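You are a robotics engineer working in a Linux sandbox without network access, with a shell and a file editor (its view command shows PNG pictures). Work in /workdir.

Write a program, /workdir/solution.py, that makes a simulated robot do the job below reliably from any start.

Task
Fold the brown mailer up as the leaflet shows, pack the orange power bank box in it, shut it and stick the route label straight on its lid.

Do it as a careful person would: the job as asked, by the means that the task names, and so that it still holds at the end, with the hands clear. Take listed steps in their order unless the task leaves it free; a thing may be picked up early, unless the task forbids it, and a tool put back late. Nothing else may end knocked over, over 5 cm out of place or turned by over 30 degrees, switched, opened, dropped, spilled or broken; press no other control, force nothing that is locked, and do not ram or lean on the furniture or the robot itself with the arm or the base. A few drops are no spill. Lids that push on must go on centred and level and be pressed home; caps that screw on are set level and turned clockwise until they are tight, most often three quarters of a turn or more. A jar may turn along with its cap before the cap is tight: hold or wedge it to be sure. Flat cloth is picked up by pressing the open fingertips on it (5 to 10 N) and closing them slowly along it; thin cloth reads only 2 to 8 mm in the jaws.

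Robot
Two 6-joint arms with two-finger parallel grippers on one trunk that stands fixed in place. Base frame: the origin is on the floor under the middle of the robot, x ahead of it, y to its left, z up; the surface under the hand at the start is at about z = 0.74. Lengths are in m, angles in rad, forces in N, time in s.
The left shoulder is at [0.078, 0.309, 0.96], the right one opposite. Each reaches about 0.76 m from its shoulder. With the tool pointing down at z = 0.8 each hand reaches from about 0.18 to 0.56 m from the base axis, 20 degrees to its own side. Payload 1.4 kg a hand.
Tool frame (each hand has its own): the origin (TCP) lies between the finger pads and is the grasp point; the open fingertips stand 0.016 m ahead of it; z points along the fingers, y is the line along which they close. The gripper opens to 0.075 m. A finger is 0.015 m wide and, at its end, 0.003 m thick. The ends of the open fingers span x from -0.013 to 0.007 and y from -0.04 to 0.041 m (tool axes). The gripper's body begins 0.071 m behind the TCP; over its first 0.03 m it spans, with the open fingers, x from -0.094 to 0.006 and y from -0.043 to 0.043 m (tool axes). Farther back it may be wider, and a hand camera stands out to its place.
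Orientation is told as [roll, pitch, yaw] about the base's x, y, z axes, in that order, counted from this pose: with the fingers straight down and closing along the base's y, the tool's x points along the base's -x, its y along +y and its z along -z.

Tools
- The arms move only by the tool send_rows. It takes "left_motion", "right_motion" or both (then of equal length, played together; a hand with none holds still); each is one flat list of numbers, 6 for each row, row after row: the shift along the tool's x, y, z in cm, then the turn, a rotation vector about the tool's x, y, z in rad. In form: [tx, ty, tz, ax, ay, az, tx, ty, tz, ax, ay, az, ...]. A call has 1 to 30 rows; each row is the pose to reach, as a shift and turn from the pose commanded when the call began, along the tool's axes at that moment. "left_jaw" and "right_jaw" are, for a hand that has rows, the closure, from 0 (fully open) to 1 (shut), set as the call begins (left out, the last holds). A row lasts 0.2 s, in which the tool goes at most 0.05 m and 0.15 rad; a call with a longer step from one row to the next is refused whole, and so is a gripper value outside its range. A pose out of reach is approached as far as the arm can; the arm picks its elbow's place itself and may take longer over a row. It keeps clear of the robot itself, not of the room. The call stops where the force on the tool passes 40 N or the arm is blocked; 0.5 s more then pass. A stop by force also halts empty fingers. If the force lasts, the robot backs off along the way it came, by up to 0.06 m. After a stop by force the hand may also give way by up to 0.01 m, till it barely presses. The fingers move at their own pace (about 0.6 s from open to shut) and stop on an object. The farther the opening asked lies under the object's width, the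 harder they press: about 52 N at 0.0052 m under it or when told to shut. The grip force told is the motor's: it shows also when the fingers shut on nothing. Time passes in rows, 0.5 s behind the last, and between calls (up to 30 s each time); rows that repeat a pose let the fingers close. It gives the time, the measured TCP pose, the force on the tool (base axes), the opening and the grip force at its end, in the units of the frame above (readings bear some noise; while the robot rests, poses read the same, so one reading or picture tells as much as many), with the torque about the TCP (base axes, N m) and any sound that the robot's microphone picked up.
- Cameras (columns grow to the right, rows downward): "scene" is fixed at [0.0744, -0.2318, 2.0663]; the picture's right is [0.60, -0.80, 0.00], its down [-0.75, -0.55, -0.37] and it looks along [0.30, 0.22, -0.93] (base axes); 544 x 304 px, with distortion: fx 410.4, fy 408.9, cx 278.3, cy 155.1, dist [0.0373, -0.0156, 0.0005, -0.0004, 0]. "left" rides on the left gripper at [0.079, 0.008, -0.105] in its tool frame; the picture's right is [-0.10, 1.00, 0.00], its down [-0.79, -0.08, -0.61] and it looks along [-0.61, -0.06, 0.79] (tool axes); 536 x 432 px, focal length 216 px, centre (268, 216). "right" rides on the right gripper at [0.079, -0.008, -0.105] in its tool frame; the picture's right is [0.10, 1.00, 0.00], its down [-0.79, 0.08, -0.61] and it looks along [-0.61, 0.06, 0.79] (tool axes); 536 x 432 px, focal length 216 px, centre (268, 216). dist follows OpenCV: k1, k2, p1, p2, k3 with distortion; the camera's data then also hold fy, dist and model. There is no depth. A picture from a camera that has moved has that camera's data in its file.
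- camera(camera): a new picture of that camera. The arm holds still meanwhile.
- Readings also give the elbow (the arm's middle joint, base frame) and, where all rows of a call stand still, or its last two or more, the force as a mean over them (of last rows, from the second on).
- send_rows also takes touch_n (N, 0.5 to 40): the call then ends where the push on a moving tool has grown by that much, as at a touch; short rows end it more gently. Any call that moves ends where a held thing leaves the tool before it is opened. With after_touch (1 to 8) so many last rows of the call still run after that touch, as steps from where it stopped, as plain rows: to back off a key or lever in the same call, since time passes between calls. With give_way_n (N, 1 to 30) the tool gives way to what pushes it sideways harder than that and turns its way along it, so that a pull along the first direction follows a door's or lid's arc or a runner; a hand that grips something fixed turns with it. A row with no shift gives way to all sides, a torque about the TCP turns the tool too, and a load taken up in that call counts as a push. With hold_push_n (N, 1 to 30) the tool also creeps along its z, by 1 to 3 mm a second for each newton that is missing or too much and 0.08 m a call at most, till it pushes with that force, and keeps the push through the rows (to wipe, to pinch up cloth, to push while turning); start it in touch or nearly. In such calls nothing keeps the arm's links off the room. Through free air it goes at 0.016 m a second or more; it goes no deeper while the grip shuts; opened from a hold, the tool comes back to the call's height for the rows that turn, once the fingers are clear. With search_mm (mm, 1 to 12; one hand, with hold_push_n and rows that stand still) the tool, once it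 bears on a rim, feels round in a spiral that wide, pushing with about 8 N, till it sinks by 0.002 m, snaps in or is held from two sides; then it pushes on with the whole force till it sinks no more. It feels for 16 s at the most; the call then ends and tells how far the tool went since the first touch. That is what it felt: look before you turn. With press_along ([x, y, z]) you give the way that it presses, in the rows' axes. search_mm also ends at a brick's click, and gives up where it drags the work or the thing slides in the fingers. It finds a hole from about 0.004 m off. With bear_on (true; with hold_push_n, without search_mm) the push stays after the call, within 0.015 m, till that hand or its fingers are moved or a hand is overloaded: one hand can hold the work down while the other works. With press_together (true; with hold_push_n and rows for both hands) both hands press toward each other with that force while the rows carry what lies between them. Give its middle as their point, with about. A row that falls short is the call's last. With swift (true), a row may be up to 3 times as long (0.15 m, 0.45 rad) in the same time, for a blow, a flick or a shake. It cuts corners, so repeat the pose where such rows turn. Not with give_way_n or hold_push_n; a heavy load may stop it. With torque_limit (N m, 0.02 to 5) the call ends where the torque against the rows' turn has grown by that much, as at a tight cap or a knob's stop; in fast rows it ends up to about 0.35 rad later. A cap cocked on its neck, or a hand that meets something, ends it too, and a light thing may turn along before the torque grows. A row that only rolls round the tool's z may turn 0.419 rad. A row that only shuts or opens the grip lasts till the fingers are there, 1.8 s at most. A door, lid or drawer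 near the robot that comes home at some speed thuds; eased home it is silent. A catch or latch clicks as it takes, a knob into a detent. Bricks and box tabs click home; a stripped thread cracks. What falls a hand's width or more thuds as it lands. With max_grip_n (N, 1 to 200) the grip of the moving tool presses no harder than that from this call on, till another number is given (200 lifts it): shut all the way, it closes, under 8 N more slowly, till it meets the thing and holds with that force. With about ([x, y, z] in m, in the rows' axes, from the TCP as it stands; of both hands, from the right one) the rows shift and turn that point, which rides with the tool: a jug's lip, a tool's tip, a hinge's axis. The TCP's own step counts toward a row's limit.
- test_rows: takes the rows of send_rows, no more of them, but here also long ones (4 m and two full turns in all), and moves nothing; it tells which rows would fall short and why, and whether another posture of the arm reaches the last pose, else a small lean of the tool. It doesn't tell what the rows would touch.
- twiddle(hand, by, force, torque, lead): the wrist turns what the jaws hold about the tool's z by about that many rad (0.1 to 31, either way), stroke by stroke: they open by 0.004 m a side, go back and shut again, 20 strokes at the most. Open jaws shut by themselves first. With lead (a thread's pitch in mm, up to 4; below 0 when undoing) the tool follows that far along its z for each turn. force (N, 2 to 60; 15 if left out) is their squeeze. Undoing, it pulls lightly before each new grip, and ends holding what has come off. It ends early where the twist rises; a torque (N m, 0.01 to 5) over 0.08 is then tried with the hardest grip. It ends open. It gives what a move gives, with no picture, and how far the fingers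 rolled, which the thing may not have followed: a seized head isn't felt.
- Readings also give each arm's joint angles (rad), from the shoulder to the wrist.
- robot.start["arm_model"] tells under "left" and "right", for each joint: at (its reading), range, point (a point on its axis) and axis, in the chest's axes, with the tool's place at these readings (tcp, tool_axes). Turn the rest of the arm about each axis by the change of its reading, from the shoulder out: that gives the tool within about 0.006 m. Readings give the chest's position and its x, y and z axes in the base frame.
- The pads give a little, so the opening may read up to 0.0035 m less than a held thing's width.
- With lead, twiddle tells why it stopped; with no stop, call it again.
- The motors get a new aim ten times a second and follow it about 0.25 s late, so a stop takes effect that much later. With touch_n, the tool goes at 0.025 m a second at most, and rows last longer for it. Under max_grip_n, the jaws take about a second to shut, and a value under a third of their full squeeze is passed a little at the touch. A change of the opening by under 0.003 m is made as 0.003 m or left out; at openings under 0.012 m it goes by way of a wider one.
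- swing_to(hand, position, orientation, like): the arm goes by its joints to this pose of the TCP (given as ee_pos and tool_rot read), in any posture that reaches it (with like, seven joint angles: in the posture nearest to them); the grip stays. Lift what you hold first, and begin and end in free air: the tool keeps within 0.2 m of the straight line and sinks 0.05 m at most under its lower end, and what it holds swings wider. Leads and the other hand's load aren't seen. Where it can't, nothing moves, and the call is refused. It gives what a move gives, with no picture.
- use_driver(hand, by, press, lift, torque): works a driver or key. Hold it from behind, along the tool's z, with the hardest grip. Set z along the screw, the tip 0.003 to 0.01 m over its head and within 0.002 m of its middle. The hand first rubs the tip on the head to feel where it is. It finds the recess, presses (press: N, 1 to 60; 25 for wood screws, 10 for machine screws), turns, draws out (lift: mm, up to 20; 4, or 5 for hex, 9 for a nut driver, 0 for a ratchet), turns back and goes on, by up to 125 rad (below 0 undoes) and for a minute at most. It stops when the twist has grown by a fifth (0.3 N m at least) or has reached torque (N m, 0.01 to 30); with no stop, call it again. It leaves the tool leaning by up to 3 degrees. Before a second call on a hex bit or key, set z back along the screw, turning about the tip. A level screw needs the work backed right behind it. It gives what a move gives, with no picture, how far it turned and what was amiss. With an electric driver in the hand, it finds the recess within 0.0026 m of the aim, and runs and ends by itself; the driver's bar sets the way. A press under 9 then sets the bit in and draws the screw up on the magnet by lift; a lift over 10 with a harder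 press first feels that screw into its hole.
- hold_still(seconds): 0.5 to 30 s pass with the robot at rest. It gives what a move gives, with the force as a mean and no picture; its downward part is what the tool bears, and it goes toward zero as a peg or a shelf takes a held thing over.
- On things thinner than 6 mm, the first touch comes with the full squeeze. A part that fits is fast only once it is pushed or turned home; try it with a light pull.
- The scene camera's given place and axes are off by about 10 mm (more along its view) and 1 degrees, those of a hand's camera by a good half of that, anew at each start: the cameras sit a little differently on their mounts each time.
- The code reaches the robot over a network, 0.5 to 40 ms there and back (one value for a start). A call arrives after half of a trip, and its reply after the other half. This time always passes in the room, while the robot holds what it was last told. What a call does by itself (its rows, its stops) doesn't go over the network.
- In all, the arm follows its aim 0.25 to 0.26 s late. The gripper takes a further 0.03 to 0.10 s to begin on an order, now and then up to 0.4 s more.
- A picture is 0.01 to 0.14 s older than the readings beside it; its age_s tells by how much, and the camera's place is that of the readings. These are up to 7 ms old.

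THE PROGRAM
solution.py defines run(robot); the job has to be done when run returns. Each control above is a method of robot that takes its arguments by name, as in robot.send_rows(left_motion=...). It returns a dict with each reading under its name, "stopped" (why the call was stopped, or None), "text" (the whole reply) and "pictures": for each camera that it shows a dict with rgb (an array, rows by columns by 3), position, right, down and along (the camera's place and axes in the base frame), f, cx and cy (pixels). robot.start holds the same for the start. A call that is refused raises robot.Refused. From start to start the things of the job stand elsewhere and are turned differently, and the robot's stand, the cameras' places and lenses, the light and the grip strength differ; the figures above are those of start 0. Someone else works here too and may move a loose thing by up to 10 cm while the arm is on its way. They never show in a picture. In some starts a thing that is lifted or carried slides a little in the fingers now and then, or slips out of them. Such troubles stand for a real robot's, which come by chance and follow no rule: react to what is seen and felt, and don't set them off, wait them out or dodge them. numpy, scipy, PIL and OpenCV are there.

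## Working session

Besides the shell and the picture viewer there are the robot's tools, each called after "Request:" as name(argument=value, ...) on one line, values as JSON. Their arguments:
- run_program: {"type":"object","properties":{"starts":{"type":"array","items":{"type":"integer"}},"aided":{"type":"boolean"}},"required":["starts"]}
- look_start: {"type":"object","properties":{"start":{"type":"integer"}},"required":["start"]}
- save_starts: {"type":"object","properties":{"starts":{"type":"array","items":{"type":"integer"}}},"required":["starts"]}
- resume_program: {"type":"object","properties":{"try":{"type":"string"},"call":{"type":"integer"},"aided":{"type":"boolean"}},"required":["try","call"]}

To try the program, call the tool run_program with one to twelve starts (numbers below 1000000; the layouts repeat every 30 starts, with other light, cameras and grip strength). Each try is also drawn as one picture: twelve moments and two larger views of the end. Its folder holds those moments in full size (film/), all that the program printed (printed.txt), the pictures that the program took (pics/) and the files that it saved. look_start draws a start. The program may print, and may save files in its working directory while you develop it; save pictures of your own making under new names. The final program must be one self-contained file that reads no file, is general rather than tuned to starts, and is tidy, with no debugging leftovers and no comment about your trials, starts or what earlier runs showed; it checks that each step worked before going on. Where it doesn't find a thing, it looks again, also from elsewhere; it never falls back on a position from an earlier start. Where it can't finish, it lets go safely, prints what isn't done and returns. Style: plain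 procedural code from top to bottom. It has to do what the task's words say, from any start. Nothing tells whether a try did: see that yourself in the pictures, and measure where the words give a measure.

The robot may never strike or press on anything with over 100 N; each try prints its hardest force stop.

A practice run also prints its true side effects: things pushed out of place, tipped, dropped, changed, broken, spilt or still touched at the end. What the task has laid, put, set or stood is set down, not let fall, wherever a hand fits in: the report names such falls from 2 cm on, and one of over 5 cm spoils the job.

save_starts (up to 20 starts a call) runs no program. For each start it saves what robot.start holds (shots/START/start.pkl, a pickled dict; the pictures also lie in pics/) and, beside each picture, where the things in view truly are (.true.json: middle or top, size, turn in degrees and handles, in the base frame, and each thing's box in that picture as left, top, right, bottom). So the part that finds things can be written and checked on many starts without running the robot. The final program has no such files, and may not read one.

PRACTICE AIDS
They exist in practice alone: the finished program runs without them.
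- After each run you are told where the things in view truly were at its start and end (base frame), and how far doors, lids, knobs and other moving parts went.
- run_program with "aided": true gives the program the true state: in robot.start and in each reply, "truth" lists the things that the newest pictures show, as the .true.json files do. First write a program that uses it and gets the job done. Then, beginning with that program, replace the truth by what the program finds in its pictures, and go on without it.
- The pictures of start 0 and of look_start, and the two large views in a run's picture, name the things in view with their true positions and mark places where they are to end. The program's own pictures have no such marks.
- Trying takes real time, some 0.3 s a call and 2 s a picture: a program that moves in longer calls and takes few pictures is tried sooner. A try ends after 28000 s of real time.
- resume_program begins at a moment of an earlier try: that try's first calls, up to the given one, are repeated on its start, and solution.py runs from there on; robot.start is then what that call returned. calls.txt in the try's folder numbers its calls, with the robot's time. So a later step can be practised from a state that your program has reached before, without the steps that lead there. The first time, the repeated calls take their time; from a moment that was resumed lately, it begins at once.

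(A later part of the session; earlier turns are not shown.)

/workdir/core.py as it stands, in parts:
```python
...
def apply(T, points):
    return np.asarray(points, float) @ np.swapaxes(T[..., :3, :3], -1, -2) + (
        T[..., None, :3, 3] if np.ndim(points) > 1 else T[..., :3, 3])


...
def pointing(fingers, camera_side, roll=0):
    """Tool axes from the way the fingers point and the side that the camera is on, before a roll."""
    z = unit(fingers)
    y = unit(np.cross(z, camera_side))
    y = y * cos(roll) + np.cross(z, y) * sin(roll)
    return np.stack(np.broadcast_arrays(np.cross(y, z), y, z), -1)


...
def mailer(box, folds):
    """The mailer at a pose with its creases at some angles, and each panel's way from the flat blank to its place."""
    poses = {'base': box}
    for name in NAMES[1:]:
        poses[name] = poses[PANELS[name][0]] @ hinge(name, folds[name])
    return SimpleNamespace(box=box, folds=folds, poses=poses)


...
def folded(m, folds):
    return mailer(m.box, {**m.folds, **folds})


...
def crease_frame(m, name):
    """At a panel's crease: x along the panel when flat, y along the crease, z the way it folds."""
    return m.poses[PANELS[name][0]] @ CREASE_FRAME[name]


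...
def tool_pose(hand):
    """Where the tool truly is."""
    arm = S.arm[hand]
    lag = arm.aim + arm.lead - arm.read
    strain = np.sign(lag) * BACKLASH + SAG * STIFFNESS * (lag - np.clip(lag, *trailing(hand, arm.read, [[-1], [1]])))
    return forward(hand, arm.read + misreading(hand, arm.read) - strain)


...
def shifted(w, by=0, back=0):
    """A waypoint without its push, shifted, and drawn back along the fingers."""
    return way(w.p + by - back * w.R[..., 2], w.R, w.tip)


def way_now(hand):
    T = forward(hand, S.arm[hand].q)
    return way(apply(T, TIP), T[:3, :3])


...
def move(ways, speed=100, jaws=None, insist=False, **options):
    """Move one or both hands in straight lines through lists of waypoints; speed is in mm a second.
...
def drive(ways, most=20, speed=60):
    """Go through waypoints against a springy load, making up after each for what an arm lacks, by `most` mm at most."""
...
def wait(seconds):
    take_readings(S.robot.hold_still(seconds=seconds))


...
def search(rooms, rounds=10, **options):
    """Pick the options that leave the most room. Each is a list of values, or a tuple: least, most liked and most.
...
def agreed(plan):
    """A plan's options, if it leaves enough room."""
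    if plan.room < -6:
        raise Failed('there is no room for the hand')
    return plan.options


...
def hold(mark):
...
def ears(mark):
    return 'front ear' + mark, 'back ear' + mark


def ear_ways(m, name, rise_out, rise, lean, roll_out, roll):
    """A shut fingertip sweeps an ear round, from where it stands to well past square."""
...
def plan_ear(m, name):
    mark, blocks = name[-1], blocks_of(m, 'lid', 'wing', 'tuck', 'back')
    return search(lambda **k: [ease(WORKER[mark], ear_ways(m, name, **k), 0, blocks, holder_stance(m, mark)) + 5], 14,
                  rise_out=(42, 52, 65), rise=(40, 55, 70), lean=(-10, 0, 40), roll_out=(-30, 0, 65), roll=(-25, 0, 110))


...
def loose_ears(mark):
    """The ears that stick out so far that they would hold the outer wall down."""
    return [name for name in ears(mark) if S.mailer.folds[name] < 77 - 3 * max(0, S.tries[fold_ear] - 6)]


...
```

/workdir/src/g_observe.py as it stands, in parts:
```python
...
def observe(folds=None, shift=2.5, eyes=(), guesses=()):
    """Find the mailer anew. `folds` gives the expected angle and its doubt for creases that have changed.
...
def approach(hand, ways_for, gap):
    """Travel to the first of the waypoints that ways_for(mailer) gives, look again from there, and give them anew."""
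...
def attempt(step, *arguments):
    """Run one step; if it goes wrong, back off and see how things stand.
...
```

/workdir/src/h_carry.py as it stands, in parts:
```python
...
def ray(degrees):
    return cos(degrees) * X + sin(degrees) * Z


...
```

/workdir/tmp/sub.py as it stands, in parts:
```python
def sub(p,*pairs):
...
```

View /workdir/tmp/a.png

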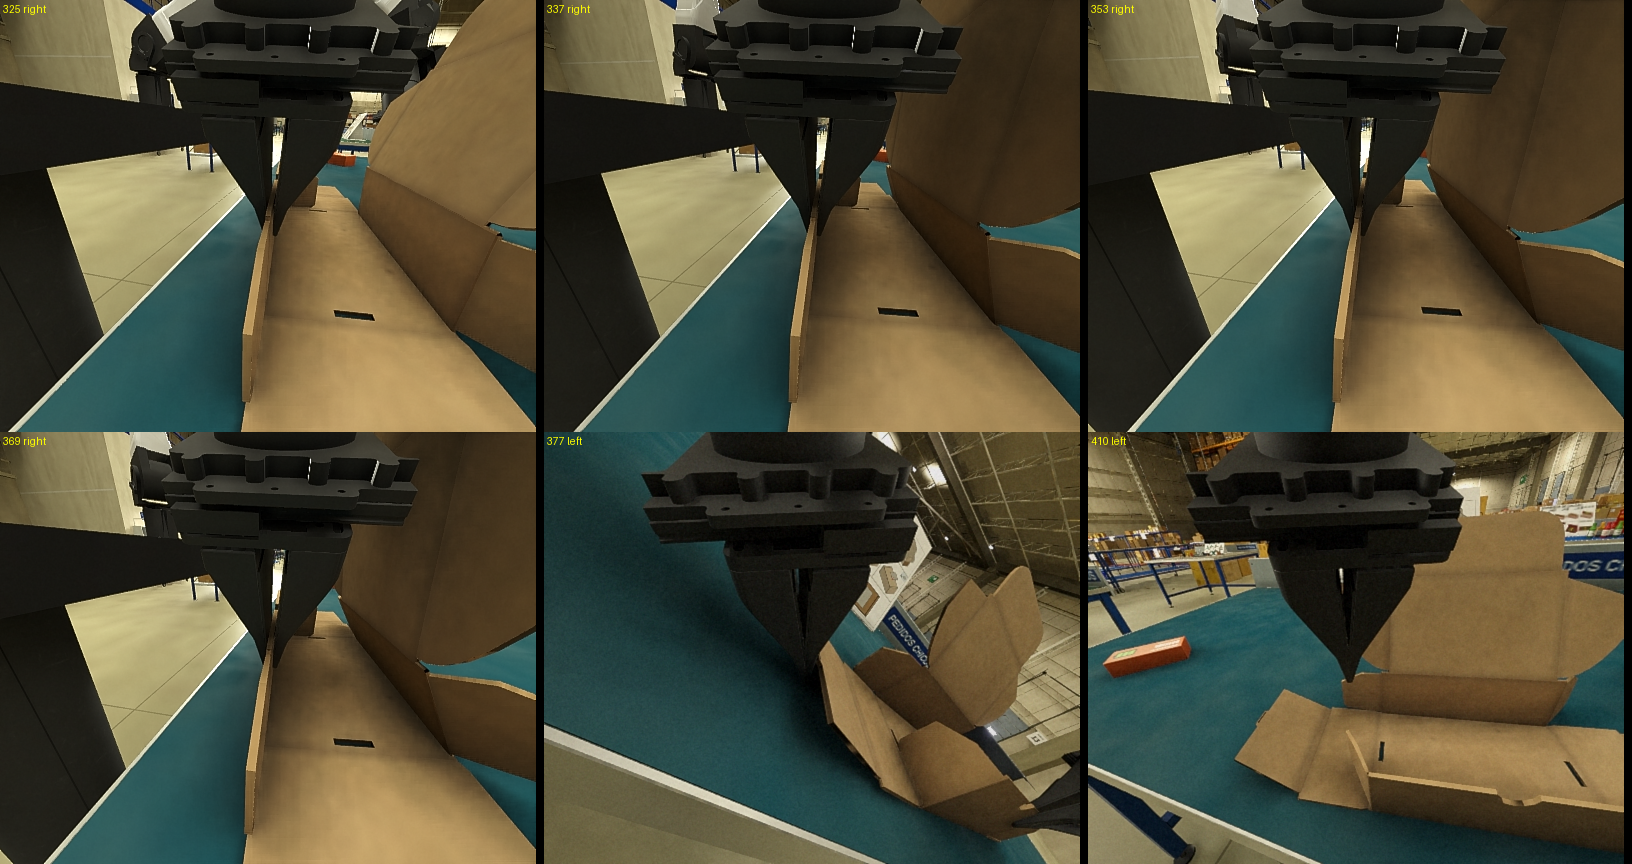

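```bash
cd /workdir && cat > tmp/ears.py <<'E'
import re,glob,sys
rows=[]
for f in sorted(glob.glob('/workdir/runs/*/log.txt')):
    run=f.split('/')[-2]
    if int(run[:3])<int(sys.argv[1]): continue
    st={}; cur=None
    for l in open(f):
        if l.startswith('==') or l.startswith('end'):
            if cur: cur['after']=(st.get('ba'),st.get('be-',0)); rows.append(cur); cur=None
            if 'fold_ear back ear-' in l: cur=dict(run=run,n=l.split()[1],ba=st.get('ba'),li=st.get('li',0),be=st.get('be-',0),tr=[],plan='')
        elif cur and 'plan' in l[:10]: cur['plan']=l.strip()[5:]
        elif re.match(r'\s+\d+ ',l):
            for k,v in re.findall(r' ([a-z]{2}[+-]?)=(-?\d+)',l): st[k]=int(v)
            if cur and ('drive' in l or 'wait' in l or 'fold_ear l(' in l):
                m=re.search(r'l\((-?\d+),(-?\d+),(-?\d+)\)',l)
                if m: cur['tr'].append(f"{st.get('ba')}/{st.get('be-',0)}z{m[3]}")
for r in rows: print(r['run'],r['n'],'ba',r['ba'],'li',r['li'],'be',r['be'],'|',' '.join(r['tr'][1:5]),'->',r['after'],re.sub('[a-z_]+=','',r['plan']))
E
python tmp/ears.py 89
```

```text
089_start10 299 ba 90 li -28 be -45 | 89/109z20 81/131z25 81/156z25 81/149z21 -> (81, 84) 24 51 52 20 18 41
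089_start2 332 ba 90 li -25 be -43 | 88/113z21 82/135z25 82/159z25 82/150z21 -> (82, 84) 24 51 55 23 21 51
089_start22 282 ba 91 li -27 be -45 | 88/118z23 84/131z16 81/166z25 81/156z24 -> (81, 89) 25 52 53 28 14 61
089_start7 272 ba 90 li -27 be -43 | 87/111z22 81/131z25 81/157z26 81/150z21 -> (81, 84) 25 52 54 24 13 46
093_start12 386 ba 85 li -14 be -20 | 83/108z23 76/130z27 72/158z28 72/143z20 -> (72, 80) 24 52 52 20 15 44
093_start20 308 ba 89 li -24 be -41 | 89/108z21 82/133z23 82/160z27 82/147z23 -> (82, 82) 24 52 54 18 22 37
093_start21 347 ba 90 li -23 be -43 | 88/113z23 82/134z26 82/153z24 82/153z23 -> (81, 90) 24 51 58 38 23 104
093_start9 270 ba 91 li -27 be -43 | 88/110z20 81/131z22 81/156z26 81/154z23 -> (81, 89) 24 53 56 15 17 31
097_start21 316 ba 91 li -25 be -45 | 88/111z21 81/135z24 81/161z24 81/157z23 -> (81, 91) 24 52 56 18 17 35
097_start38 261 ba 91 li -27 be -45 | 96/34z26 93/51z24 93/55z24 93/55z24 -> (93, 21) 23 51 58 20 13 44
097_start38 277 ba 93 li -27 be 21 | 89/110z20 83/131z23 81/155z26 81/150z24 -> (81, 87) 24 53 55 25 -3 53
097_start39 317 ba 90 li -25 be -44 | 90/108z21 81/134z26 81/156z26 81/150z22 -> (81, 87) 24 50 57 27 17 59
097_start45 448 ba 91 li -24 be -41 | 87/112z22 81/134z25 81/158z24 81/154z23 -> (81, 89) 24 52 54 19 16 40
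097_start5 284 ba 93 li -22 be -45 | 90/112z17 81/139z22 81/166z26 81/158z20 -> (81, 88) 23 51 55 17 24 28
097_start50 296 ba 93 li -22 be -45 | 94/39z23 94/51z22 94/55z24 94/55z23 -> (94, 22) 24 50 56 17 28 27
097_start50 312 ba 94 li -22 be 22 | 90/107z19 84/130z21 81/151z24 81/148z21 -> (81, 86) 25 52 56 18 0 32
098_start60 261 ba 91 li -22 be -45 | 87/111z23 83/129z22 81/158z24 81/158z22 -> (81, 91) 24 51 55 17 23 25
098_start63 382 ba 93 li -26 be -45 | 95/39z23 93/52z23 93/57z23 93/57z23 -> (93, 23) 25 46 55 20 42 39
098_start63 398 ba 93 li -26 be 23 | 90/110z19 85/132z21 81/157z25 81/149z22 -> (81, 82) 23 52 56 21 13 39
098_start71 265 ba 90 li -23 be -44 | 89/109z20 82/132z24 82/160z23 82/158z24 -> (82, 93) 24 51 55 14 19 23
098_start74 297 ba 91 li -22 be -45 | 88/110z21 83/131z21 81/153z23 81/151z22 -> (81, 87) 16 52 55 12 -30 16
098_start83 385 ba 91 li -25 be -44 | 87/112z21 82/132z23 82/161z26 82/156z23 -> (82, 88) 23 53 54 17 16 35
099_start121 297 ba 93 li -26 be -45 | 132/0z27 132/0z25 132/0z22 132/0z23 -> (95, -6) 24 52 54 27 18 59
099_start121 313 ba 95 li -30 be -6 | 90/111z19 86/131z21 81/151z25 81/145z19 -> (81, 84) 24 52 54 28 13 61
099_start123 256 ba 91 li -23 be -44 | 89/110z21 82/132z23 80/162z28 80/154z23 -> (80, 86) 23 51 55 16 27 26
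099_start124 313 ba 91 li -25 be -44 | 87/114z21 81/134z22 81/158z24 81/154z24 -> (81, 91) 16 53 56 9 -8 20
099_start126 316 ba 90 li -24 be -43 | 89/106z21 83/129z25 81/154z27 81/147z21 -> (81, 83) 25 52 53 31 22 62
099_start128 285 ba 93 li -26 be -45 | 89/111z20 81/133z22 81/162z24 81/156z23 -> (81, 87) 24 50 56 16 22 26
099_start133 274 ba 91 li -22 be -45 | 127/1z27 127/1z26 125/1z23 125/1z24 -> (95, -4) 23 51 52 21 26 45
099_start133 290 ba 95 li -22 be -4 | 89/110z20 84/132z22 81/157z24 81/143z18 -> (81, 80) 24 52 51 28 13 59
099_start136 326 ba 93 li -22 be -46 | 127/1z26 127/1z22 127/1z21 127/1z20 -> (95, -4) 24 51 55 20 26 43
099_start136 342 ba 95 li -24 be -4 | 88/110z21 85/126z20 81/150z24 81/146z22 -> (81, 86) 24 51 54 24 13 50
099_start137 569 ba 90 li -25 be -44 | 88/112z20 81/136z25 81/158z27 81/153z24 -> (81, 86) 24 52 54 20 17 40
100_start138 439 ba 91 li -24 be -46 | 89/110z21 81/137z24 81/157z25 81/153z23 -> (81, 89) 24 52 57 18 17 38
100_start139 280 ba 89 li -22 be -42 | 88/110z21 82/132z24 82/154z23 82/155z23 -> (82, 90) 24 50 55 17 23 33
100_start144 304 ba 91 li -22 be -45 | 91/107z20 82/132z24 82/161z26 82/151z22 -> (82, 83) 24 51 54 21 23 45
100_start145 321 ba 93 li -23 be -45 | 128/1z28 128/1z23 126/1z23 123/1z24 -> (112, -5) 24 51 55 22 24 44
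100_start145 337 ba 112 li -23 be -5 | 135/1z25 135/1z26 130/1z28 130/1z29 -> (118, -5) 19 50 55 33 28 63
100_start145 353 ba 118 li -24 be -5 | 136/1z25 136/1z26 130/1z29 130/1z29 -> (119, 1) 17 50 55 37 30 68
100_start145 450 ba 88 li -24 be -5 | 88/112z23 82/134z24 82/158z24 82/155z23 -> (82, 90) 25 52 53 21 1 46
100_start146 282 ba 91 li -22 be -45 | 90/110z20 82/133z25 82/158z26 82/152z23 -> (82, 86) 24 51 52 21 25 42
100_start148 287 ba 90 li -21 be -42 | 88/110z22 81/135z23 81/168z27 81/157z23 -> (81, 86) 24 52 55 16 20 19
100_start149 267 ba 93 li -21 be -44 | 89/111z20 81/138z26 81/155z24 81/152z22 -> (81, 89) 23 52 54 20 24 45
```

```bash
cd /workdir && cat src/i_walls.py
```

```text
# ---------------------------------------------------------------- the front wall
# Folded card springs back, so each crease is bent well past its place and held there for a while.

def pinch_rooms(m, hand, **k):
    ways = [anchor_way(m, **k, tilt=tilt, gap=70, behind=10, press=17) for tilt in (0, 32)]
    return [ease(hand, ways, 70), headroom(55, **k), within_table(ways[0].p) - 5]


def plan_pinch(m, hand):
    return search(lambda **k: pinch_rooms(m, hand, **k), **GRIPS, lean=(-35, 0, 35))


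def pinch_front():
    """Raise the front wall a little off the table: the outer finger grips its edge and rolls it up about the inner."""
    hand, plan = best_hand(plan_pinch, S.mailer)
    k, rest = agreed(plan), S.mailer.folds['front']
    tilt, gap = np.clip(rest - 8, -2.3, 0), WALL + 6.3
    land(hand, k, tilt, 17)

    def pinching(rolled, press=17, **more):
        return anchor_way(S.mailer, **k, tilt=tilt + rolled, gap=gap - rolled / 15, behind=7.8, press=press, **more)

    move({hand: [pinching(0, toward_outer=0.2 * (tilt < 0))] * 2}, jaws={hand: WALL + 2.3}, max_grip_n=200)
    move({hand: [pinching(rolled) for rolled in (4, 10, 18, 25, 32)]}, 40)
    wait(5)
    above = anchor_way(S.mailer, **k, tilt=tilt + 32, gap=OPEN, behind=7.8, height=55)
    move({hand: [pinching(32, 4), above]}, jaws={hand: OPEN})
    observe({'front': (rest + 8, 8)}, 3, [hand])


def overfold_ways(m, along, side, lean):
    return [front_way(m, along, side, lean, angle, press=2) for angle in np.linspace(90, 142, 5)]


def plan_overfold(m, hand):
    return search(lambda **k: [ease(hand, seize_ways(m, **k) + overfold_ways(m, **k), 20), headroom(24, **k)],
                  **GRIPS, lean=(-35, 0, 35))


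def fold_front():
    hand, plan = best_hand(plan_overfold, S.mailer)
    k = agreed(plan)
    make_room(hand, overfold_ways(S.mailer, **k))
    seize(hand, k)
    move({hand: overfold_ways(S.mailer, **k)}, 60)
    wait(9)
    move({hand: [front_way(S.mailer, **k, angle=angle, press=1) for angle in np.linspace(142, 87, 5)]}, 60)
    let_go(hand)
    observe({'front': (84, 6)}, 4, [hand])


# ---------------------------------------------------------------- the back wall
# The mailer lies with its lid to the left. The left hand pushes the wall up while the right holds the base down.

def tilt_ways(m, **k):
    """Turning the front wall outward lifts the back of the blank off the table."""
    return [front_way(m, **k, angle=angle, press=1) for angle in (65, 46, 27, 45, 62)]


def straddle_ways(m, **k):
    return [anchor_way(m, **k, tilt=tilt, gap=OPEN, behind=42, height=height, press=press)
            for tilt, height, press in ((-10, 22, 0), (3, -3, 0), (3, 1.5, 11), (3, 3, 0), (3, 85, 0))]


def prop_ways(m, along, side, lean):
    """The shut fingers go down behind the front wall and pin the base; they lean out of the lid's way only then."""
    return placed(crease_frame(m, 'front'), [
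        way(along * Y - behind * X + height * Z, across(angle, side, lean), push=-press * Z)
        for behind, height, angle, press in
        ((42, 85, 80, 0), (42, 8, 80, 0), (32, 5, 56, 0), (31, -2, 56, 0), (31, 3, 56, 12))])


def creep_ways(m, along, side, lean_out, lean):
    """In under the lid, to just behind the back wall."""
    return placed(crease_frame(m, 'back'), [
        way(out * X - along * Y + height * Z, across(angle, side, mix(lean_out, lean, share)))
        for out, height, angle, share in ((245, 55, 32, 0), (195, 42, 22, 0), (130, 38, 15, 0.5), (35, 38, 10, 1))])


def plough_ways(m, angles, along, side, lean, **_):
    return placed(crease_frame(m, 'back'), [
        way(47 * ray(angle) + 4.5 * ray(angle - 90) - along * Y, across(10 + 0.42 * (angle - 60), side, lean),
            push=ray(angle + 90) * (angle - 50) / 17) for angle in angles])


def plan_tilt(m):
    return search(lambda **k: [ease('right', seize_ways(m, **k) + tilt_ways(m, **k), 5), headroom(58, **k),
                               ease('right', straddle_ways(m, **k), OPEN), within_table(straddle_ways(m, **k)[-1].p) - 10],
                  **GRIPS, lean=(-30, 0, 30))


def plan_prop(m):
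    return search(lambda **k: [ease('right', prop_ways(m, **k)), within_table(prop_ways(m, **k)[-1].p) - 10,
                               headroom(62, **k)], **GRIPS, lean=(-30, 0, 30))


def plan_plough(m, along):
    return search(lambda **k: [ease('left', creep_ways(m, along, **k) + plough_ways(m, (70, 110, 160), along, **k))],
                  side=[1, -1], lean_out=(-35, 0, 35), lean=(-30, 0, 30))


def raise_back():
    """Get the left fingertip behind the back wall, and bend the wall up far enough to stay clear of the table."""
    holder = agreed(plan_tilt(S.mailer))
    k = dict(agreed(plan_plough(S.mailer, holder['along'])), along=holder['along'])
    reach('left', creep_ways(S.mailer, **k), 0)
    seize('right', holder)
    S.unsure = {'front': 75, 'back': 15, 'lid': 0}
    move({'right': tilt_ways(S.mailer, **holder)[:3]}, 40)
    move({'left': creep_ways(S.mailer, **k)}, 80)
    move({'right': tilt_ways(S.mailer, **holder)[3:]}, 40)
    set_jaws('right', OPEN, 200)
    straddle = straddle_ways(S.mailer, **holder)
    bear_down('right', straddle[:3], 30)
    S.mailer, S.arm['left'].busy = moved(S.mailer, S.mailer.box @ pose(-12 * Y)), True
    observe({'back': (40, 10), 'lid': (0, 8), 'front': (70, 8)}, 10)
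    S.unsure['back'] = 45
    drive({'left': plough_ways(S.mailer, (60, 80, 95, 106), **k)}, 15)
    wait(7)
    move({'left': plough_ways(S.mailer, (80, 60), **k) + creep_ways(S.mailer, **k)[:1:-1]}, 80)
    move({'right': straddle[3:]})
    S.arm['left'].busy = S.arm['right'].busy = False
    observe({'back': (50, 8), 'lid': (0, 6), 'front': (72, 6)}, 4, ['right'])


def fold_back():
    holder = agreed(plan_prop(S.mailer))
    k = dict(agreed(plan_plough(S.mailer, holder['along'])), along=holder['along'])
    reach('left', creep_ways(S.mailer, **k)[2:], 0)
    props = approach('right', lambda m: prop_ways(m, **holder), 0)
    S.unsure = {'front': 68, 'back': 90, 'lid': -20, 'back ear+': -35, 'back ear-': -35}
    bear_down('right', props, 50)
    move({'left': creep_ways(S.mailer, **k)[3:] + plough_ways(S.mailer, [70], **k)}, 70)
    drive({'left': plough_ways(S.mailer, (84, 98, 113, 128, 142, 154), **k)}, 27)
    for _ in range(5):
        drive({'left': plough_ways(S.mailer, [163], **k)}, 42)
        wait(2)
    ways = plough_ways(S.mailer, (142, 128, 113, 98, 84), **k)
    move({'left': ways[:3] + [shifted(ways[3]), shifted(ways[4]), shifted(ways[4], 20 * Z, 50)]}, 70)
    move({'right': [props[2], shifted(props[2], back=50), shifted(props[2], 45 * Z, 50)]})
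    observe({'back': (90, 8), 'lid': (-20, 10), 'front': (68, 7), 'back ear+': (-35, 15), 'back ear-': (-35, 15)}, 4, HANDS)


def station_for_walls():
    planners = [plan_prop, lambda m: plan_plough(m, plan_prop(m).options['along'])]
    if S.mailer.folds['back'] < 35:
        planners += [plan_tilt, lambda m: best_hand(plan_overfold, folded(m, {'front': 50}))[1]]
    return station(folded(S.mailer, {'front': 80}), np.array([410, 60, 0]), planners)


def work_on_walls():
    folds = S.mailer.folds
    if folds['front'] < 23 or folds['front'] < 30 and S.failed_step == carry_by_front:
        needed = 16 - 3 * max(0, S.tries[shove_blank] - 2) - 8 * (folds['front'] > 12)
        return attempt(shove_blank if best_hand(plan_pinch, S.mailer)[1].room < needed else pinch_front)
    goal = station_for_walls()
    if folds['front'] < 38 or goal is not S.mailer.box:
        return attempt(carry_by_front, goal)
    if folds['front'] < (74 if folds['back'] < 35 else 58):
        return attempt(fold_front)
    attempt(raise_back if folds['back'] < 35 else fold_back)
```

```bash
cd /workdir && python - <<'E'
import re,glob,numpy as np
out={}
for f in sorted(glob.glob('/workdir/runs/*/log.txt')):
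    run=f.split('/')[-2]
    if int(run[:3])<89: continue
    L=open(f).read().split('\n'); name=None
    for i,l in enumerate(L):
        if l.startswith('=='): name=' '.join(l.split()[3:5]) if 'fold_ear' in l else None
        if name and i+1<len(L) and 'fold_ear>drive' in L[i+1] and 'drive' not in l:
            m=re.search(r'e\((-?\d+),(-?\d+),(-?\d+)\)',l)
            if m: out.setdefault(name,[]).append((round(float(np.linalg.norm([int(x) for x in m.groups()]))),run[4:]))
for k,v in out.items(): print(k,sorted(x[0] for x in v),[x for x in v if x[0]>9])
E
grep -n "def blocks_of" -A14 src/a_geometry.py; grep -n "def across" -A8 src/*.py; grep -n "def ray" -A4 src/*.py;  grep -n "def crease_frame" -A8 src/*.py; sed -n '/^PANELS\|^def panels\|^CREASE/,+25p' src/a_geometry.py | head -70
```

```text
front ear- [1, 2, 2, 2, 3, 3, 3, 3, 3, 4, 4, 4, 4, 4, 4, 4, 4, 4, 4, 4, 5, 5, 5, 5, 5, 5, 5, 6, 6, 6, 7, 7, 7, 7, 7, 9, 12] [(12, 'start145')]
back ear- [2, 2, 2, 3, 3, 3, 4, 4, 4, 5, 5, 5, 5, 6, 6, 6, 7, 8, 8, 9, 9, 9, 9, 9, 9, 9, 9, 10, 10, 13, 13, 14, 14, 15, 16, 17, 17, 17, 18, 19, 19, 26, 27] [(14, 'start22'), (13, 'start20'), (10, 'start9'), (16, 'start38'), (15, 'start5'), (17, 'start50'), (17, 'start63'), (19, 'start121'), (10, 'start126'), (14, 'start128'), (17, 'start133'), (18, 'start136'), (13, 'start137'), (19, 'start145'), (26, 'start145'), (27, 'start145')]
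front ear+ [3, 4, 4, 4, 4, 5, 5, 5, 5, 5, 5, 5, 5, 5, 5, 5, 5, 5, 6, 6, 6, 6, 6, 7, 7, 7, 7, 7, 7, 10, 12, 13, 13] [(12, 'start83'), (10, 'start121'), (13, 'start128'), (13, 'start128')]
back ear+ [2, 2, 2, 3, 4, 5, 5, 5, 5, 5, 5, 5, 5, 5, 5, 6, 6, 6, 7, 7, 7, 7, 7, 8, 9, 9, 9, 10, 10, 11, 13] [(13, 'start38'), (10, 'start5'), (10, 'start63'), (11, 'start137')]
209:def blocks_of(m, *kinds):
210-    """Thin blocks, each a pose and half sizes, for all panels or those of some kinds."""
211-    return [(m.poses[name] @ MIDDLE[name], HALF[name]) for name in NAMES if not kinds or name.rstrip('+-') in kinds]
212-
213-
214-def corners_of(m):
215-    return np.vstack([apply(m.poses[name], OUTLINE[name]) for name in NAMES])
216-
217-
src/h_carry.py:11:def across(degrees, side, lean):
src/h_carry.py-12-    """In a crease's frame: the fingers close across the crease and point at it from an angle, leaning along it."""
src/h_carry.py-13-    return pointing(sin(lean) * Y - cos(lean) * ray(degrees), side * Y)
src/h_carry.py-14-
src/h_carry.py-15-
src/h_carry.py-16-def headroom(depth, side, lean, **_):
src/h_carry.py-17-    """The room that the leaning palm and camera have over the edge of a card that reaches `depth` past the fingertips."""
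src/h_carry.py-18-    return np.ravel(np.minimum(87 * cos(lean) - 94 * sin(side * lean), 96 * cos(lean) + 79 * sin(side * lean))) - depth + 6
src/h_carry.py-19-
src/h_carry.py:7:def ray(degrees):
src/h_carry.py-8-    return cos(degrees) * X + sin(degrees) * Z
src/h_carry.py-9-
src/h_carry.py-10-
src/h_carry.py-11-def across(degrees, side, lean):
src/a_geometry.py:204:def crease_frame(m, name):
src/a_geometry.py-205-    """At a panel's crease: x along the panel when flat, y along the crease, z the way it folds."""
src/a_geometry.py-206-    return m.poses[PANELS[name][0]] @ CREASE_FRAME[name]
src/a_geometry.py-207-
src/a_geometry.py-208-
src/a_geometry.py-209-def blocks_of(m, *kinds):
src/a_geometry.py-210-    """Thin blocks, each a pose and half sizes, for all panels or those of some kinds."""
src/a_geometry.py-211-    return [(m.poses[name] @ MIDDLE[name], HALF[name]) for name in NAMES if not kinds or name.rstrip('+-') in kinds]
src/a_geometry.py-212-
PANELS = list_panels()
NAMES = list(PANELS)
CREASE = {name: np.array([*panel[1], CARD / 2]) for name, panel in PANELS.items()}
OUTWARD = {name: np.array([*panel[2], 0.0]) for name, panel in PANELS.items()}
CREASE_FRAME = {name: pose(CREASE[name], np.array([out, np.cross(Z, out), Z]).T) for name, out in OUTWARD.items()}
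OUTLINE = {name: np.array([(x, y, CARD / 2) for x, y in panel[3]]) for name, panel in PANELS.items()}
MIDDLE = {name: pose((points.min(0) + points.max(0)) / 2) for name, points in OUTLINE.items()}
HALF = {name: (np.ptp(points, axis=0) + CARD * Z) / 2 for name, points in OUTLINE.items()}
FLAT = {name: 0.0 for name in NAMES[1:]}
SIGN = {'+': 1, '-': -1}
OPPOSITE = {'+': '-', '-': '+'}


def mailer(box, folds):
    """The mailer at a pose with its creases at some angles, and each panel's way from the flat blank to its place."""
    poses = {'base': box}
    for name in NAMES[1:]:
        poses[name] = poses[PANELS[name][0]] @ hinge(name, folds[name])
    return SimpleNamespace(box=box, folds=folds, poses=poses)


@functools.lru_cache(2000)
def hinge(name, degrees):
    R = turn(np.cross(OUTWARD[name], Z), degrees)
    return pose(CREASE[name] - R @ CREASE[name], R)
```

```bash
cd /workdir && PYTHONPATH=tmp python - <<'E'
from sub import sub
sub('c_',('''def check_arrival(hand, most):
    if np.linalg.norm(apply(tool_pose(hand), TIP) - way_now(hand).p) > most:
''','''def lag_of(hand):
    return np.linalg.norm(apply(tool_pose(hand), TIP) - way_now(hand).p)


def check_arrival(hand, most):
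    if lag_of(hand) > most:
'''))
sub('j_',('''def fold_ear(name):
    mark, hand = name[-1], WORKER[name[-1]]
    hold(mark)
    k = agreed(plan_ear(S.mailer, name))
    ways = approach(hand, lambda m: ear_ways(m, name, **k), 0)
    S.unsure = {name: 85, 'front': 85, 'back': S.mailer.folds['back']}
    move({hand: ways[:5]}, 70)
    drive({hand: ways[5:] + ways[-1:]}, 10)
    wait(8)
    move({hand: [ways[7], ways[6], shifted(ways[5]), shifted(ways[5], 45 * SIGN[mark] * S.mailer.box[:3, 0] + 20 * Z)]}, 70)
    folds = S.mailer.folds
    observe({ear: (folds[ear], 4 + folds[ear] / 12) for ear in ears(mark)}
            | {name: (80, 30), 'back': (folds['back'] - 5, 7), 'lid': (folds['lid'], 4)}, 3, [hand])
''','''def straighten_ear(hand, name, k):
    """An ear that is bent backward would push a free wall over and jam on the side flap, so first only straighten it."""
    ways = ear_ways(S.mailer, name, **k)
    move({hand: ways[:3] + [way((ways[2].p + ways[3].p) / 2, ways[3].R)]}, 70)
    wait(5)
    return ear_ways(folded(S.mailer, {name: -15}), name, **k)[1:]


def fold_ear(name):
    mark, hand = name[-1], WORKER[name[-1]]
    hold(mark)
    k = agreed(plan_ear(S.mailer, name))
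    ways = approach(hand, lambda m: ear_ways(m, name, **k), 0)
    folds, away = S.mailer.folds, 45 * SIGN[mark] * S.mailer.box[:3, 0] + 20 * Z
    S.unsure = {name: 85, 'front': 85, 'back': folds['back']}
    if folds[name] < -20 and 'back' not in S.fixed:
        ways = straighten_ear(hand, name, k)
    move({hand: ways[:-4]}, 70)
    if lag_of(hand) > 16:
        move({hand: [shifted(ways[-6]), shifted(ways[-6], away)]}, 70)
        expected = {name: (10, 20), 'back': (folds['back'], 7)}
    else:
        drive({hand: ways[-4:] + ways[-1:]}, 10)
        wait(8)
        move({hand: [ways[-2], ways[-3], shifted(ways[-4]), shifted(ways[-4], away)]}, 70)
        expected = {name: (80, 30), 'back': (folds['back'] - 5, 7)}
    observe({ear: (folds[ear], 4 + folds[ear] / 12) for ear in ears(mark)} | expected | {'lid': (folds['lid'], 4)}, 3, [hand])
    if S.mailer.folds['back'] > 100:
        S.mailer = folded(S.mailer, {'back ear' + mark: min(S.mailer.folds['back ear' + mark], 0)})
'''),('''    """A shut fingertip reaches in behind the back wall and stands it upright."""
    R = m.box[:3, :3] @ pointing(cos(rise) * X - sin(rise) * Z - tan(lean) * Y, -Y, roll)
    return [way(apply(crease_frame(m, 'back'), along * Y + 44 * ray(angle) + behind * ray(angle - 90)), R,
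                push=-push * m.box[:3, 1]) for along, angle, behind, push in
            ((125, m.folds['back'], 22, 0), (68, m.folds['back'], 18, 0), (68, 92, 5, 3))]
''','''    """A shut fingertip reaches in on the side to which the back wall leans, and stands it upright."""
    back = m.folds['back']
    inward, goal = (1, 92) if back < 92 else (-1, 82)
    R = m.box[:3, :3] @ pointing(cos(rise) * X - sin(rise) * Z - inward * tan(lean) * Y, -Y, roll)
    return [way(apply(crease_frame(m, 'back'), along * Y + 44 * ray(angle) + inward * behind * ray(angle - 90)), R,
                push=-inward * push * m.box[:3, 1]) for along, angle, behind, push in
            ((125, back, 22, 0), (68, back, 18, 0), (68, goal, 5, 3))]
'''),('''    observe({'back': (90, 4), 'lid': (S.mailer.folds['lid'], 4)})
''','''    observe({'back': (90, 5), 'lid': (S.mailer.folds['lid'], 4)})
'''),('''    if loose_ears(mark):
        return attempt(fold_ear''','''    if folds['back'] > 98 and S.last_step != nudge_back:
        return attempt(nudge_back)
    if loose_ears(mark):
        return attempt(fold_ear'''))
E
sed -n 1,257p src/h_carry.py
```

```text
# ---------------------------------------------------------------- taking hold of the mailer

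WALL = 59.7
GRIPS = dict(along=[-28, 28], side=[1, -1])     # beside the front wall's notch, with the camera to either end


def ray(degrees):
    return cos(degrees) * X + sin(degrees) * Z


def across(degrees, side, lean):
    """In a crease's frame: the fingers close across the crease and point at it from an angle, leaning along it."""
    return pointing(sin(lean) * Y - cos(lean) * ray(degrees), side * Y)


def headroom(depth, side, lean, **_):
    """The room that the leaning palm and camera have over the edge of a card that reaches `depth` past the fingertips."""
    return np.ravel(np.minimum(87 * cos(lean) - 94 * sin(side * lean), 96 * cos(lean) + 79 * sin(side * lean))) - depth + 6


def front_way(m, along, side, lean, angle=90, height=36, press=0):
    """Gripping the front wall, with the wall at an angle."""
    grip = way(along * Y + height * ray(angle), across(angle, side, lean), push=-press * Z)
    return placed(crease_frame(m, 'front'), [grip])[0]


def anchor_way(m, along, side, lean, tilt, gap, behind, height=1.5, press=0, pull=0, toward_outer=0):
    """Astride the front crease, with the inner fingertip on the base, `behind` the crease."""
    R, thickness = across(90 + tilt, side, lean), 1.25 * (1 + np.sign(tilt))
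    shift = side * toward_outer * gap * Y
    p = along * Y - (behind + thickness) * X + height * Z + rotated(R, shift)
    tip = TIP - side * (gap / 2 + thickness) * Y + shift
    return placed(crease_frame(m, 'front'), [way(p, R, tip, -pull * X - press * Z)])[0]


def landing_ways(m, k, tilt, press):
    steps = (35 + 0.6 * m.folds['front'], 0, 0), (9, 0, 0), (-3, 0, 0), (1.5, press, 0.2 * (tilt < 0))
    return [anchor_way(m, **k, tilt=tilt, gap=OPEN, behind=11.8, height=height, press=force, toward_outer=share)
            for height, force, share in steps]


def land(hand, k, tilt, press):
    """Set the open fingers down astride the front wall, the inner one pinning the base."""
    ways = approach(hand, lambda m: landing_ways(m, k, tilt, press), OPEN)
    S.unsure = {'front': 40}
    move({hand: ways[:2]}, 60)
    settle(hand)
    move({hand: ways[2:]}, 30)


def gather(hand, k):
    """Grip the front wall where it stands low: the outer finger closes under it step by step and stands it up."""
    land(hand, k, 0, 12)
    for gap, behind in ((WALL + 1, 9), (WALL - 5, 7), (WALL - 12, 5), (WALL - 22, 4), (18, 4)):
        move({hand: [anchor_way(S.mailer, **k, tilt=0, gap=gap + 1, behind=behind, press=12, pull=3)]})
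        set_jaws(hand, gap, 200)
        if S.arm[hand].squeeze > 24:
            raise Failed('the front wall jams between the fingers')
    move({hand: [front_way(S.mailer, **k, height=3)]}, 40)
    grasp(hand, 25, 1, 6)
    S.mailer = folded(S.mailer, {'front': 90})


def seize_ways(m, along, side, lean):
    angle = max(m.folds['front'], 66)
    grip = way(along * Y + 36 * ray(m.folds['front']), across(angle, side, lean))
    return placed(crease_frame(m, 'front'), [shifted(grip, 42 * ray(angle)), grip])


def seize(hand, k):
    """Grip the front wall where it stands high."""
    ways = approach(hand, lambda m: seize_ways(rocked(m, S.rock), **k), 45)
    S.unsure = {'front': 80}
    move({hand: ways}, 60)
    grasp(hand, 25, 1, 6)


def side_way(m, mark, lean=35, height=24, press=0):
    """Gripping a side wall that is rolled in."""
    grip = way(SIGN[mark] * 84.8 * X + height * Z, pointing(sin(lean) * Y - cos(lean) * Z, -Y), push=-press * Z)
    return placed(m.box, [grip])[0]


def seize_side(hand, mark):
    move({hand: approach(hand, lambda m: [side_way(m, mark, height=80), side_way(m, mark)], 36)}, 60)
    grasp(hand, 25, 4, 14)


# ---------------------------------------------------------------- moving the mailer

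def table_room(m, boxes):
    """How far the mailer, at some poses, keeps from the things and the robot, and its base from the table's edges."""
    free = (GRID[..., 0] > 125).astype(np.uint8)
    for T, half in obstacles():
        corners = apply(T, np.array(list(itertools.product((-1, 1), repeat=3))) * half)
        cv2.fillConvexPoly(free, cv2.convexHull(((corners - GRID[0, 0])[:, 1::-1] / 4).round().astype(np.int32)), 0)
    distance = 4 * (cv2.distanceTransform(free, cv2.DIST_L2, 5) - cv2.distanceTransform(1 - free, cv2.DIST_L2, 5))
    points = edge_places(moved(m, np.eye(4)))[::5]
    cells = np.clip((apply(boxes, points) - GRID[0, 0])[..., :2] / 4, 0, np.array(free.shape) - 1).round().astype(int)
    return np.minimum(distance[cells[..., 0], cells[..., 1]].min(-1), within_table(boxes[..., :3, 3]) - 35)


def station(m, liked, planners):
    """A place for the mailer at which all of some plans leave room: where it is, or else near a liked place.

    The first dozen places that are tried lie well apart; the others lie next to the best so far.
    """
    offsets = np.array(list(itertools.product(range(-80, 121, 20), range(-80, 201, 20), range(-30, 31, 10))))
    boxes = on_table(*(liked + offsets).T)
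    spare = table_room(m, boxes)
    cost = np.linalg.norm(offsets / [50, 70, 25], axis=1) + np.exp((25 - spare) / 10)
    staying = 0 if S.failed_step else 13 if S.last_step in (carry_by_front, carry_by_side) else 4
    box = m.box if abs(wrap(yaw_of(m.box) - liked[2])) < 38 else boxes[cost.argmin()]
    best, most = box, -1e3

    def apart(T):
        return np.linalg.norm(np.c_[boxes[:, :2, 3] - T[:2, 3], 2.2 * wrap(liked[2] + offsets[:, 2] - yaw_of(T))], axis=1)

    for trial in range(32):
        bonus = staying * (box is m.box)
        room = table_room(m, box) + bonus
        for planner in list(planners):
            if room > most:
                room = min(room, planner(moved(m, box)).room + bonus)
                planners = [planner] + [other for other in planners if other is not planner]
        if room > most:
            best, most = box, room
        if most > max(13 - 1.2 * trial, 9):
            break
        cost += 2.5 * np.exp(-(apart(box) / 45) ** 2) + 1e3 * (apart(box) < 9)
        box = boxes[(cost + (trial > 10) * apart(best) / 3).argmin()]
    return best


def carry_leg(m, goal, grips):
    """Plan the mailer's way over the table; give the grip to begin with and the poses to take it through, or None.

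    Each grip is a hand, how much it is shunned, and a waypoint each for taking hold and for carrying.
    """
    xs, ys = (m.box[i, 3] + np.arange(-700, 701, 25) for i in range(2))
    xs, ys = xs[(xs > min(240, m.box[0, 3]) - 30) & (xs < 690)], ys[(ys > -260) & (ys < 450)]
    places = np.stack(np.meshgrid(xs, ys, yaw_of(m.box) + np.arange(0, 360, 12), indexing='ij'), -1)
    boxes = on_table(*np.moveaxis(places, -1, 0))
    spare = table_room(m, boxes)
    spare[[0, -1]] = spare[:, [0, -1]] = -1e3
    usable = spare > min(-10, table_room(m, m.box) - 10)
    taking, toll = np.full((2, len(grips) + 1) + spare.shape, np.inf)
    for i, (hand, shunned, *ways) in enumerate(grips):
        for costs, w in zip((taking, toll), ways):
            T = boxes[usable] @ (inverse(m.box) @ pose_of(w))
            q = posture(hand, T)
            told = FOOT[hand] @ inverse(S.arm[hand].foot) @ T
            body = apply(told, [(0, 0, -20), (-60, 0, -80), (60, 0, -105), (-44, 0, -170)]), np.full(4, 45)
            room = np.minimum.reduce([150 * joint_margin(q), 50 * np.nan_to_num(q[:, 2] - 0.55), gap_to_trunk(body) - 12])
            cramped = 6 * np.exp(-room / 8) + np.exp((25 - spare[usable]) / 8)
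            costs[i][usable] = np.where(room > 0, 1 + shunned + cramped, np.inf)
    index, taking = np.arange(toll.size, dtype=np.int32).reshape(toll.shape), np.maximum(taking, toll)
    steps, held = list(itertools.product((-1, 0, 1), repeat=3)), np.isfinite(toll)
    valid, hub = np.isfinite(taking), np.broadcast_to(index[-1], toll.shape)
    first = np.concatenate([index[held]] * len(steps) + [index[valid], hub[valid]])
    second = np.concatenate([np.roll(index, step, (1, 2, 3))[held] for step in steps] + [hub[valid], index[valid]])
    costs = np.concatenate([toll[held] * np.linalg.norm(step) for step in steps] + [taking[valid] * 15] * 2)
    begin, end = (np.linalg.norm(np.c_[places[..., :2].reshape(-1, 2) - T[:2, 3], 2 * wrap(
        places[..., 2].ravel() - yaw_of(T))], axis=1) for T in (m.box, goal))
    total, before = dijkstra(csr_matrix((costs, (first, second)), (toll.size,) * 2), indices=index[-1].flat[begin.argmin()],
                             return_predecessors=True)
    route = [index[-1].flat[(total[index[-1].ravel()] + 3 * end ** 1.5).argmin()]]
    while before[route[0]] >= 0:
        route.insert(0, before[route[0]])
    layers, cells = np.divmod(route, spare.size)
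    if len(route) < 3:
        here = taking.reshape(len(toll), -1)[:, cells[0]]
        return (here.argmin(), m.box[None]) if np.isfinite(here.min()) else None
    count = (layers[1:] != layers[1]).argmax()
    path = places.reshape(-1, 3)[cells[1:count + 1]]
    if count == len(route) - 2 and end[cells[-1]] < 45:
        path = np.vstack([path[:max(1, count - 1)], [*goal[:2, 3], yaw_of(goal)]])
    path[:, 2] = np.unwrap(path[:, 2], period=360)
    path[1:-1] = (path[:-2] + path[1:-1] + path[2:]) / 3
    return layers[1], on_table(*path.T)


def carry(hand, grip, boxes, press=1):
    """Slide the mailer, a little lifted where it is gripped, through some poses."""
    local = placed(inverse(S.mailer.box), [grip])
    ways = [placed(pose(4 * Z) @ box, local)[0] for box in boxes]
    make_room(hand, ways)
    S.mailer = moved(S.mailer, boxes[-1])
    move({hand: ways + [way(ways[-1].p - 4 * Z, ways[-1].R, push=-press * Z)]}, 110)


def carry_by_front(goal):
    """Carry the mailer by its front wall, as far toward a goal as one grip will do."""
    low = S.mailer.folds['front'] < 58
    leans = (-18, -9, 0, 12) if low else (-28, -14, 0, 14, 26)      # as far as the palm and the camera have headroom
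    choices = [(hand, dict(along=along, side=side, lean=side * lean)) for hand in HANDS
               for along, side, lean in itertools.product(*GRIPS.values(), leans)]
    whims = np.random.default_rng(S.failures).random(len(choices)) * min(S.failures, 1)
    grips = [(hand, abs(k['lean']) / 50 + whim, (landing_ways(S.mailer, k, 0, 0) if low else seize_ways(S.mailer, **k))[0],
              front_way(S.mailer, **k, height=3 if low else 36)) for (hand, k), whim in zip(choices, whims)]
    leg = carry_leg(S.mailer, goal, grips)
    if leg is None:
        return shove_blank()
    (hand, k), boxes = choices[leg[0]], leg[1]
    (gather if low else seize)(hand, k)
    rest = max(S.mailer.folds['front'] * (not low), 48)
    carry(hand, front_way(S.mailer, **k, height=3 if low else 36), boxes)
    if low:
        wait(max(1, 7 - len(boxes) / 3))
        set_jaws(hand, OPEN, 200)
        S.arm[hand].busy = False
        aside = shifted(way_now(hand), 14 * crease_frame(S.mailer, 'front')[:3, 0] + 2 * Z)
        move({hand: [aside, shifted(aside, 70 * Z)]}, 80)
    else:
        let_go(hand, 45)
    observe({'front': (rest, 8)}, 12, [hand])


def shove_ways(m, edge, distance, rise, bearing, roll):
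    """A shut fingertip on the table pushes one of the flat blank's edges; also gives where that leaves the blank."""
    point, inward = (part[np.ravel(edge)].reshape(np.shape(edge)[:-1] + (3,))
                     for part in (EDGE_POINTS * [1, 1, 0], -EDGE_NORMALS))
    R = pointing(cos(rise) * (cos(bearing) * X + sin(bearing) * Y) - sin(rise) * Z, -X, roll)
    steps = (-14, 40, 0), (-14, 0, 0), (-14, 0, 3), (distance + 9, 0, 3), (distance - 6, 0, 1), (distance - 6, 40, 0)
    ways = placed(m.box, [way(point + ahead * inward + up * Z, np.eye(3), push=-press * Z) for ahead, up, press in steps])
    centre = np.array([0, 55, 0])
    lever = np.cross(point - centre, inward)[..., 2:]
    slide = distance / (1 + (lever / 125) ** 2)
    R_slid = spin(Z, (slide * lever / 125 ** 2)[..., 0])
    return [way(w.p, R, push=w.push) for w in ways], m.box @ pose(centre + slide * inward - R_slid @ centre, R_slid)


def shove_blank():
    """Push the flat blank to where its front wall can be pinched."""
    beside = np.round(EDGE_POINTS[:, None, :2] + EDGE_NORMALS[:, None, :2] * [[3], [12], [26]] + 279.5).astype(int)
    free = (cv2.dilate(PLAN, np.ones((3, 3)))[tuple(np.clip(beside, 0, 559).T[::-1])] < 0).all(0)
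    edges = np.flatnonzero(free & (edge_places(S.mailer)[:, 2] < TABLE + 5))

    def plan(hand, pincher):
        def rooms(along, side, lean, **k):
            ways, box = shove_ways(S.mailer, **k)
            after = pinch_rooms(moved(S.mailer, box), pincher, along=along, side=side, lean=lean)
            after = np.min(np.broadcast_arrays(*after), 0)
            hopeless = np.linalg.norm(apply(box, CREASE['front'])[:, :2] - [380, 50], axis=1) * (after < -100)
            return [3 * ease(hand, ways, 0, blocks_of(S.mailer)), 3 * within_table(ways[0].p),
                    3 * table_room(S.mailer, box), after - 8 - hopeless / 5]
        return search(rooms, 20, edge=list(edges), distance=(15, 40, 100), rise=(55, 85, 90), bearing=(-70, 0, 70),
                      roll=(-120, 0, 120), **GRIPS, lean=(-25, 0, 25))

    choices = [(hand, plan(hand, pincher)) for hand in HANDS for pincher in HANDS]
    hand, best = max(choices, key=lambda choice: choice[1].merit)
    k = {name: value for name, value in best.options.items() if name not in ('along', 'side', 'lean')}
    move({hand: approach(hand, lambda m: shove_ways(m, **k)[0], 0)}, 50)
    S.mailer = moved(S.mailer, shove_ways(S.mailer, **k)[1])
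    observe(shift=20)
```

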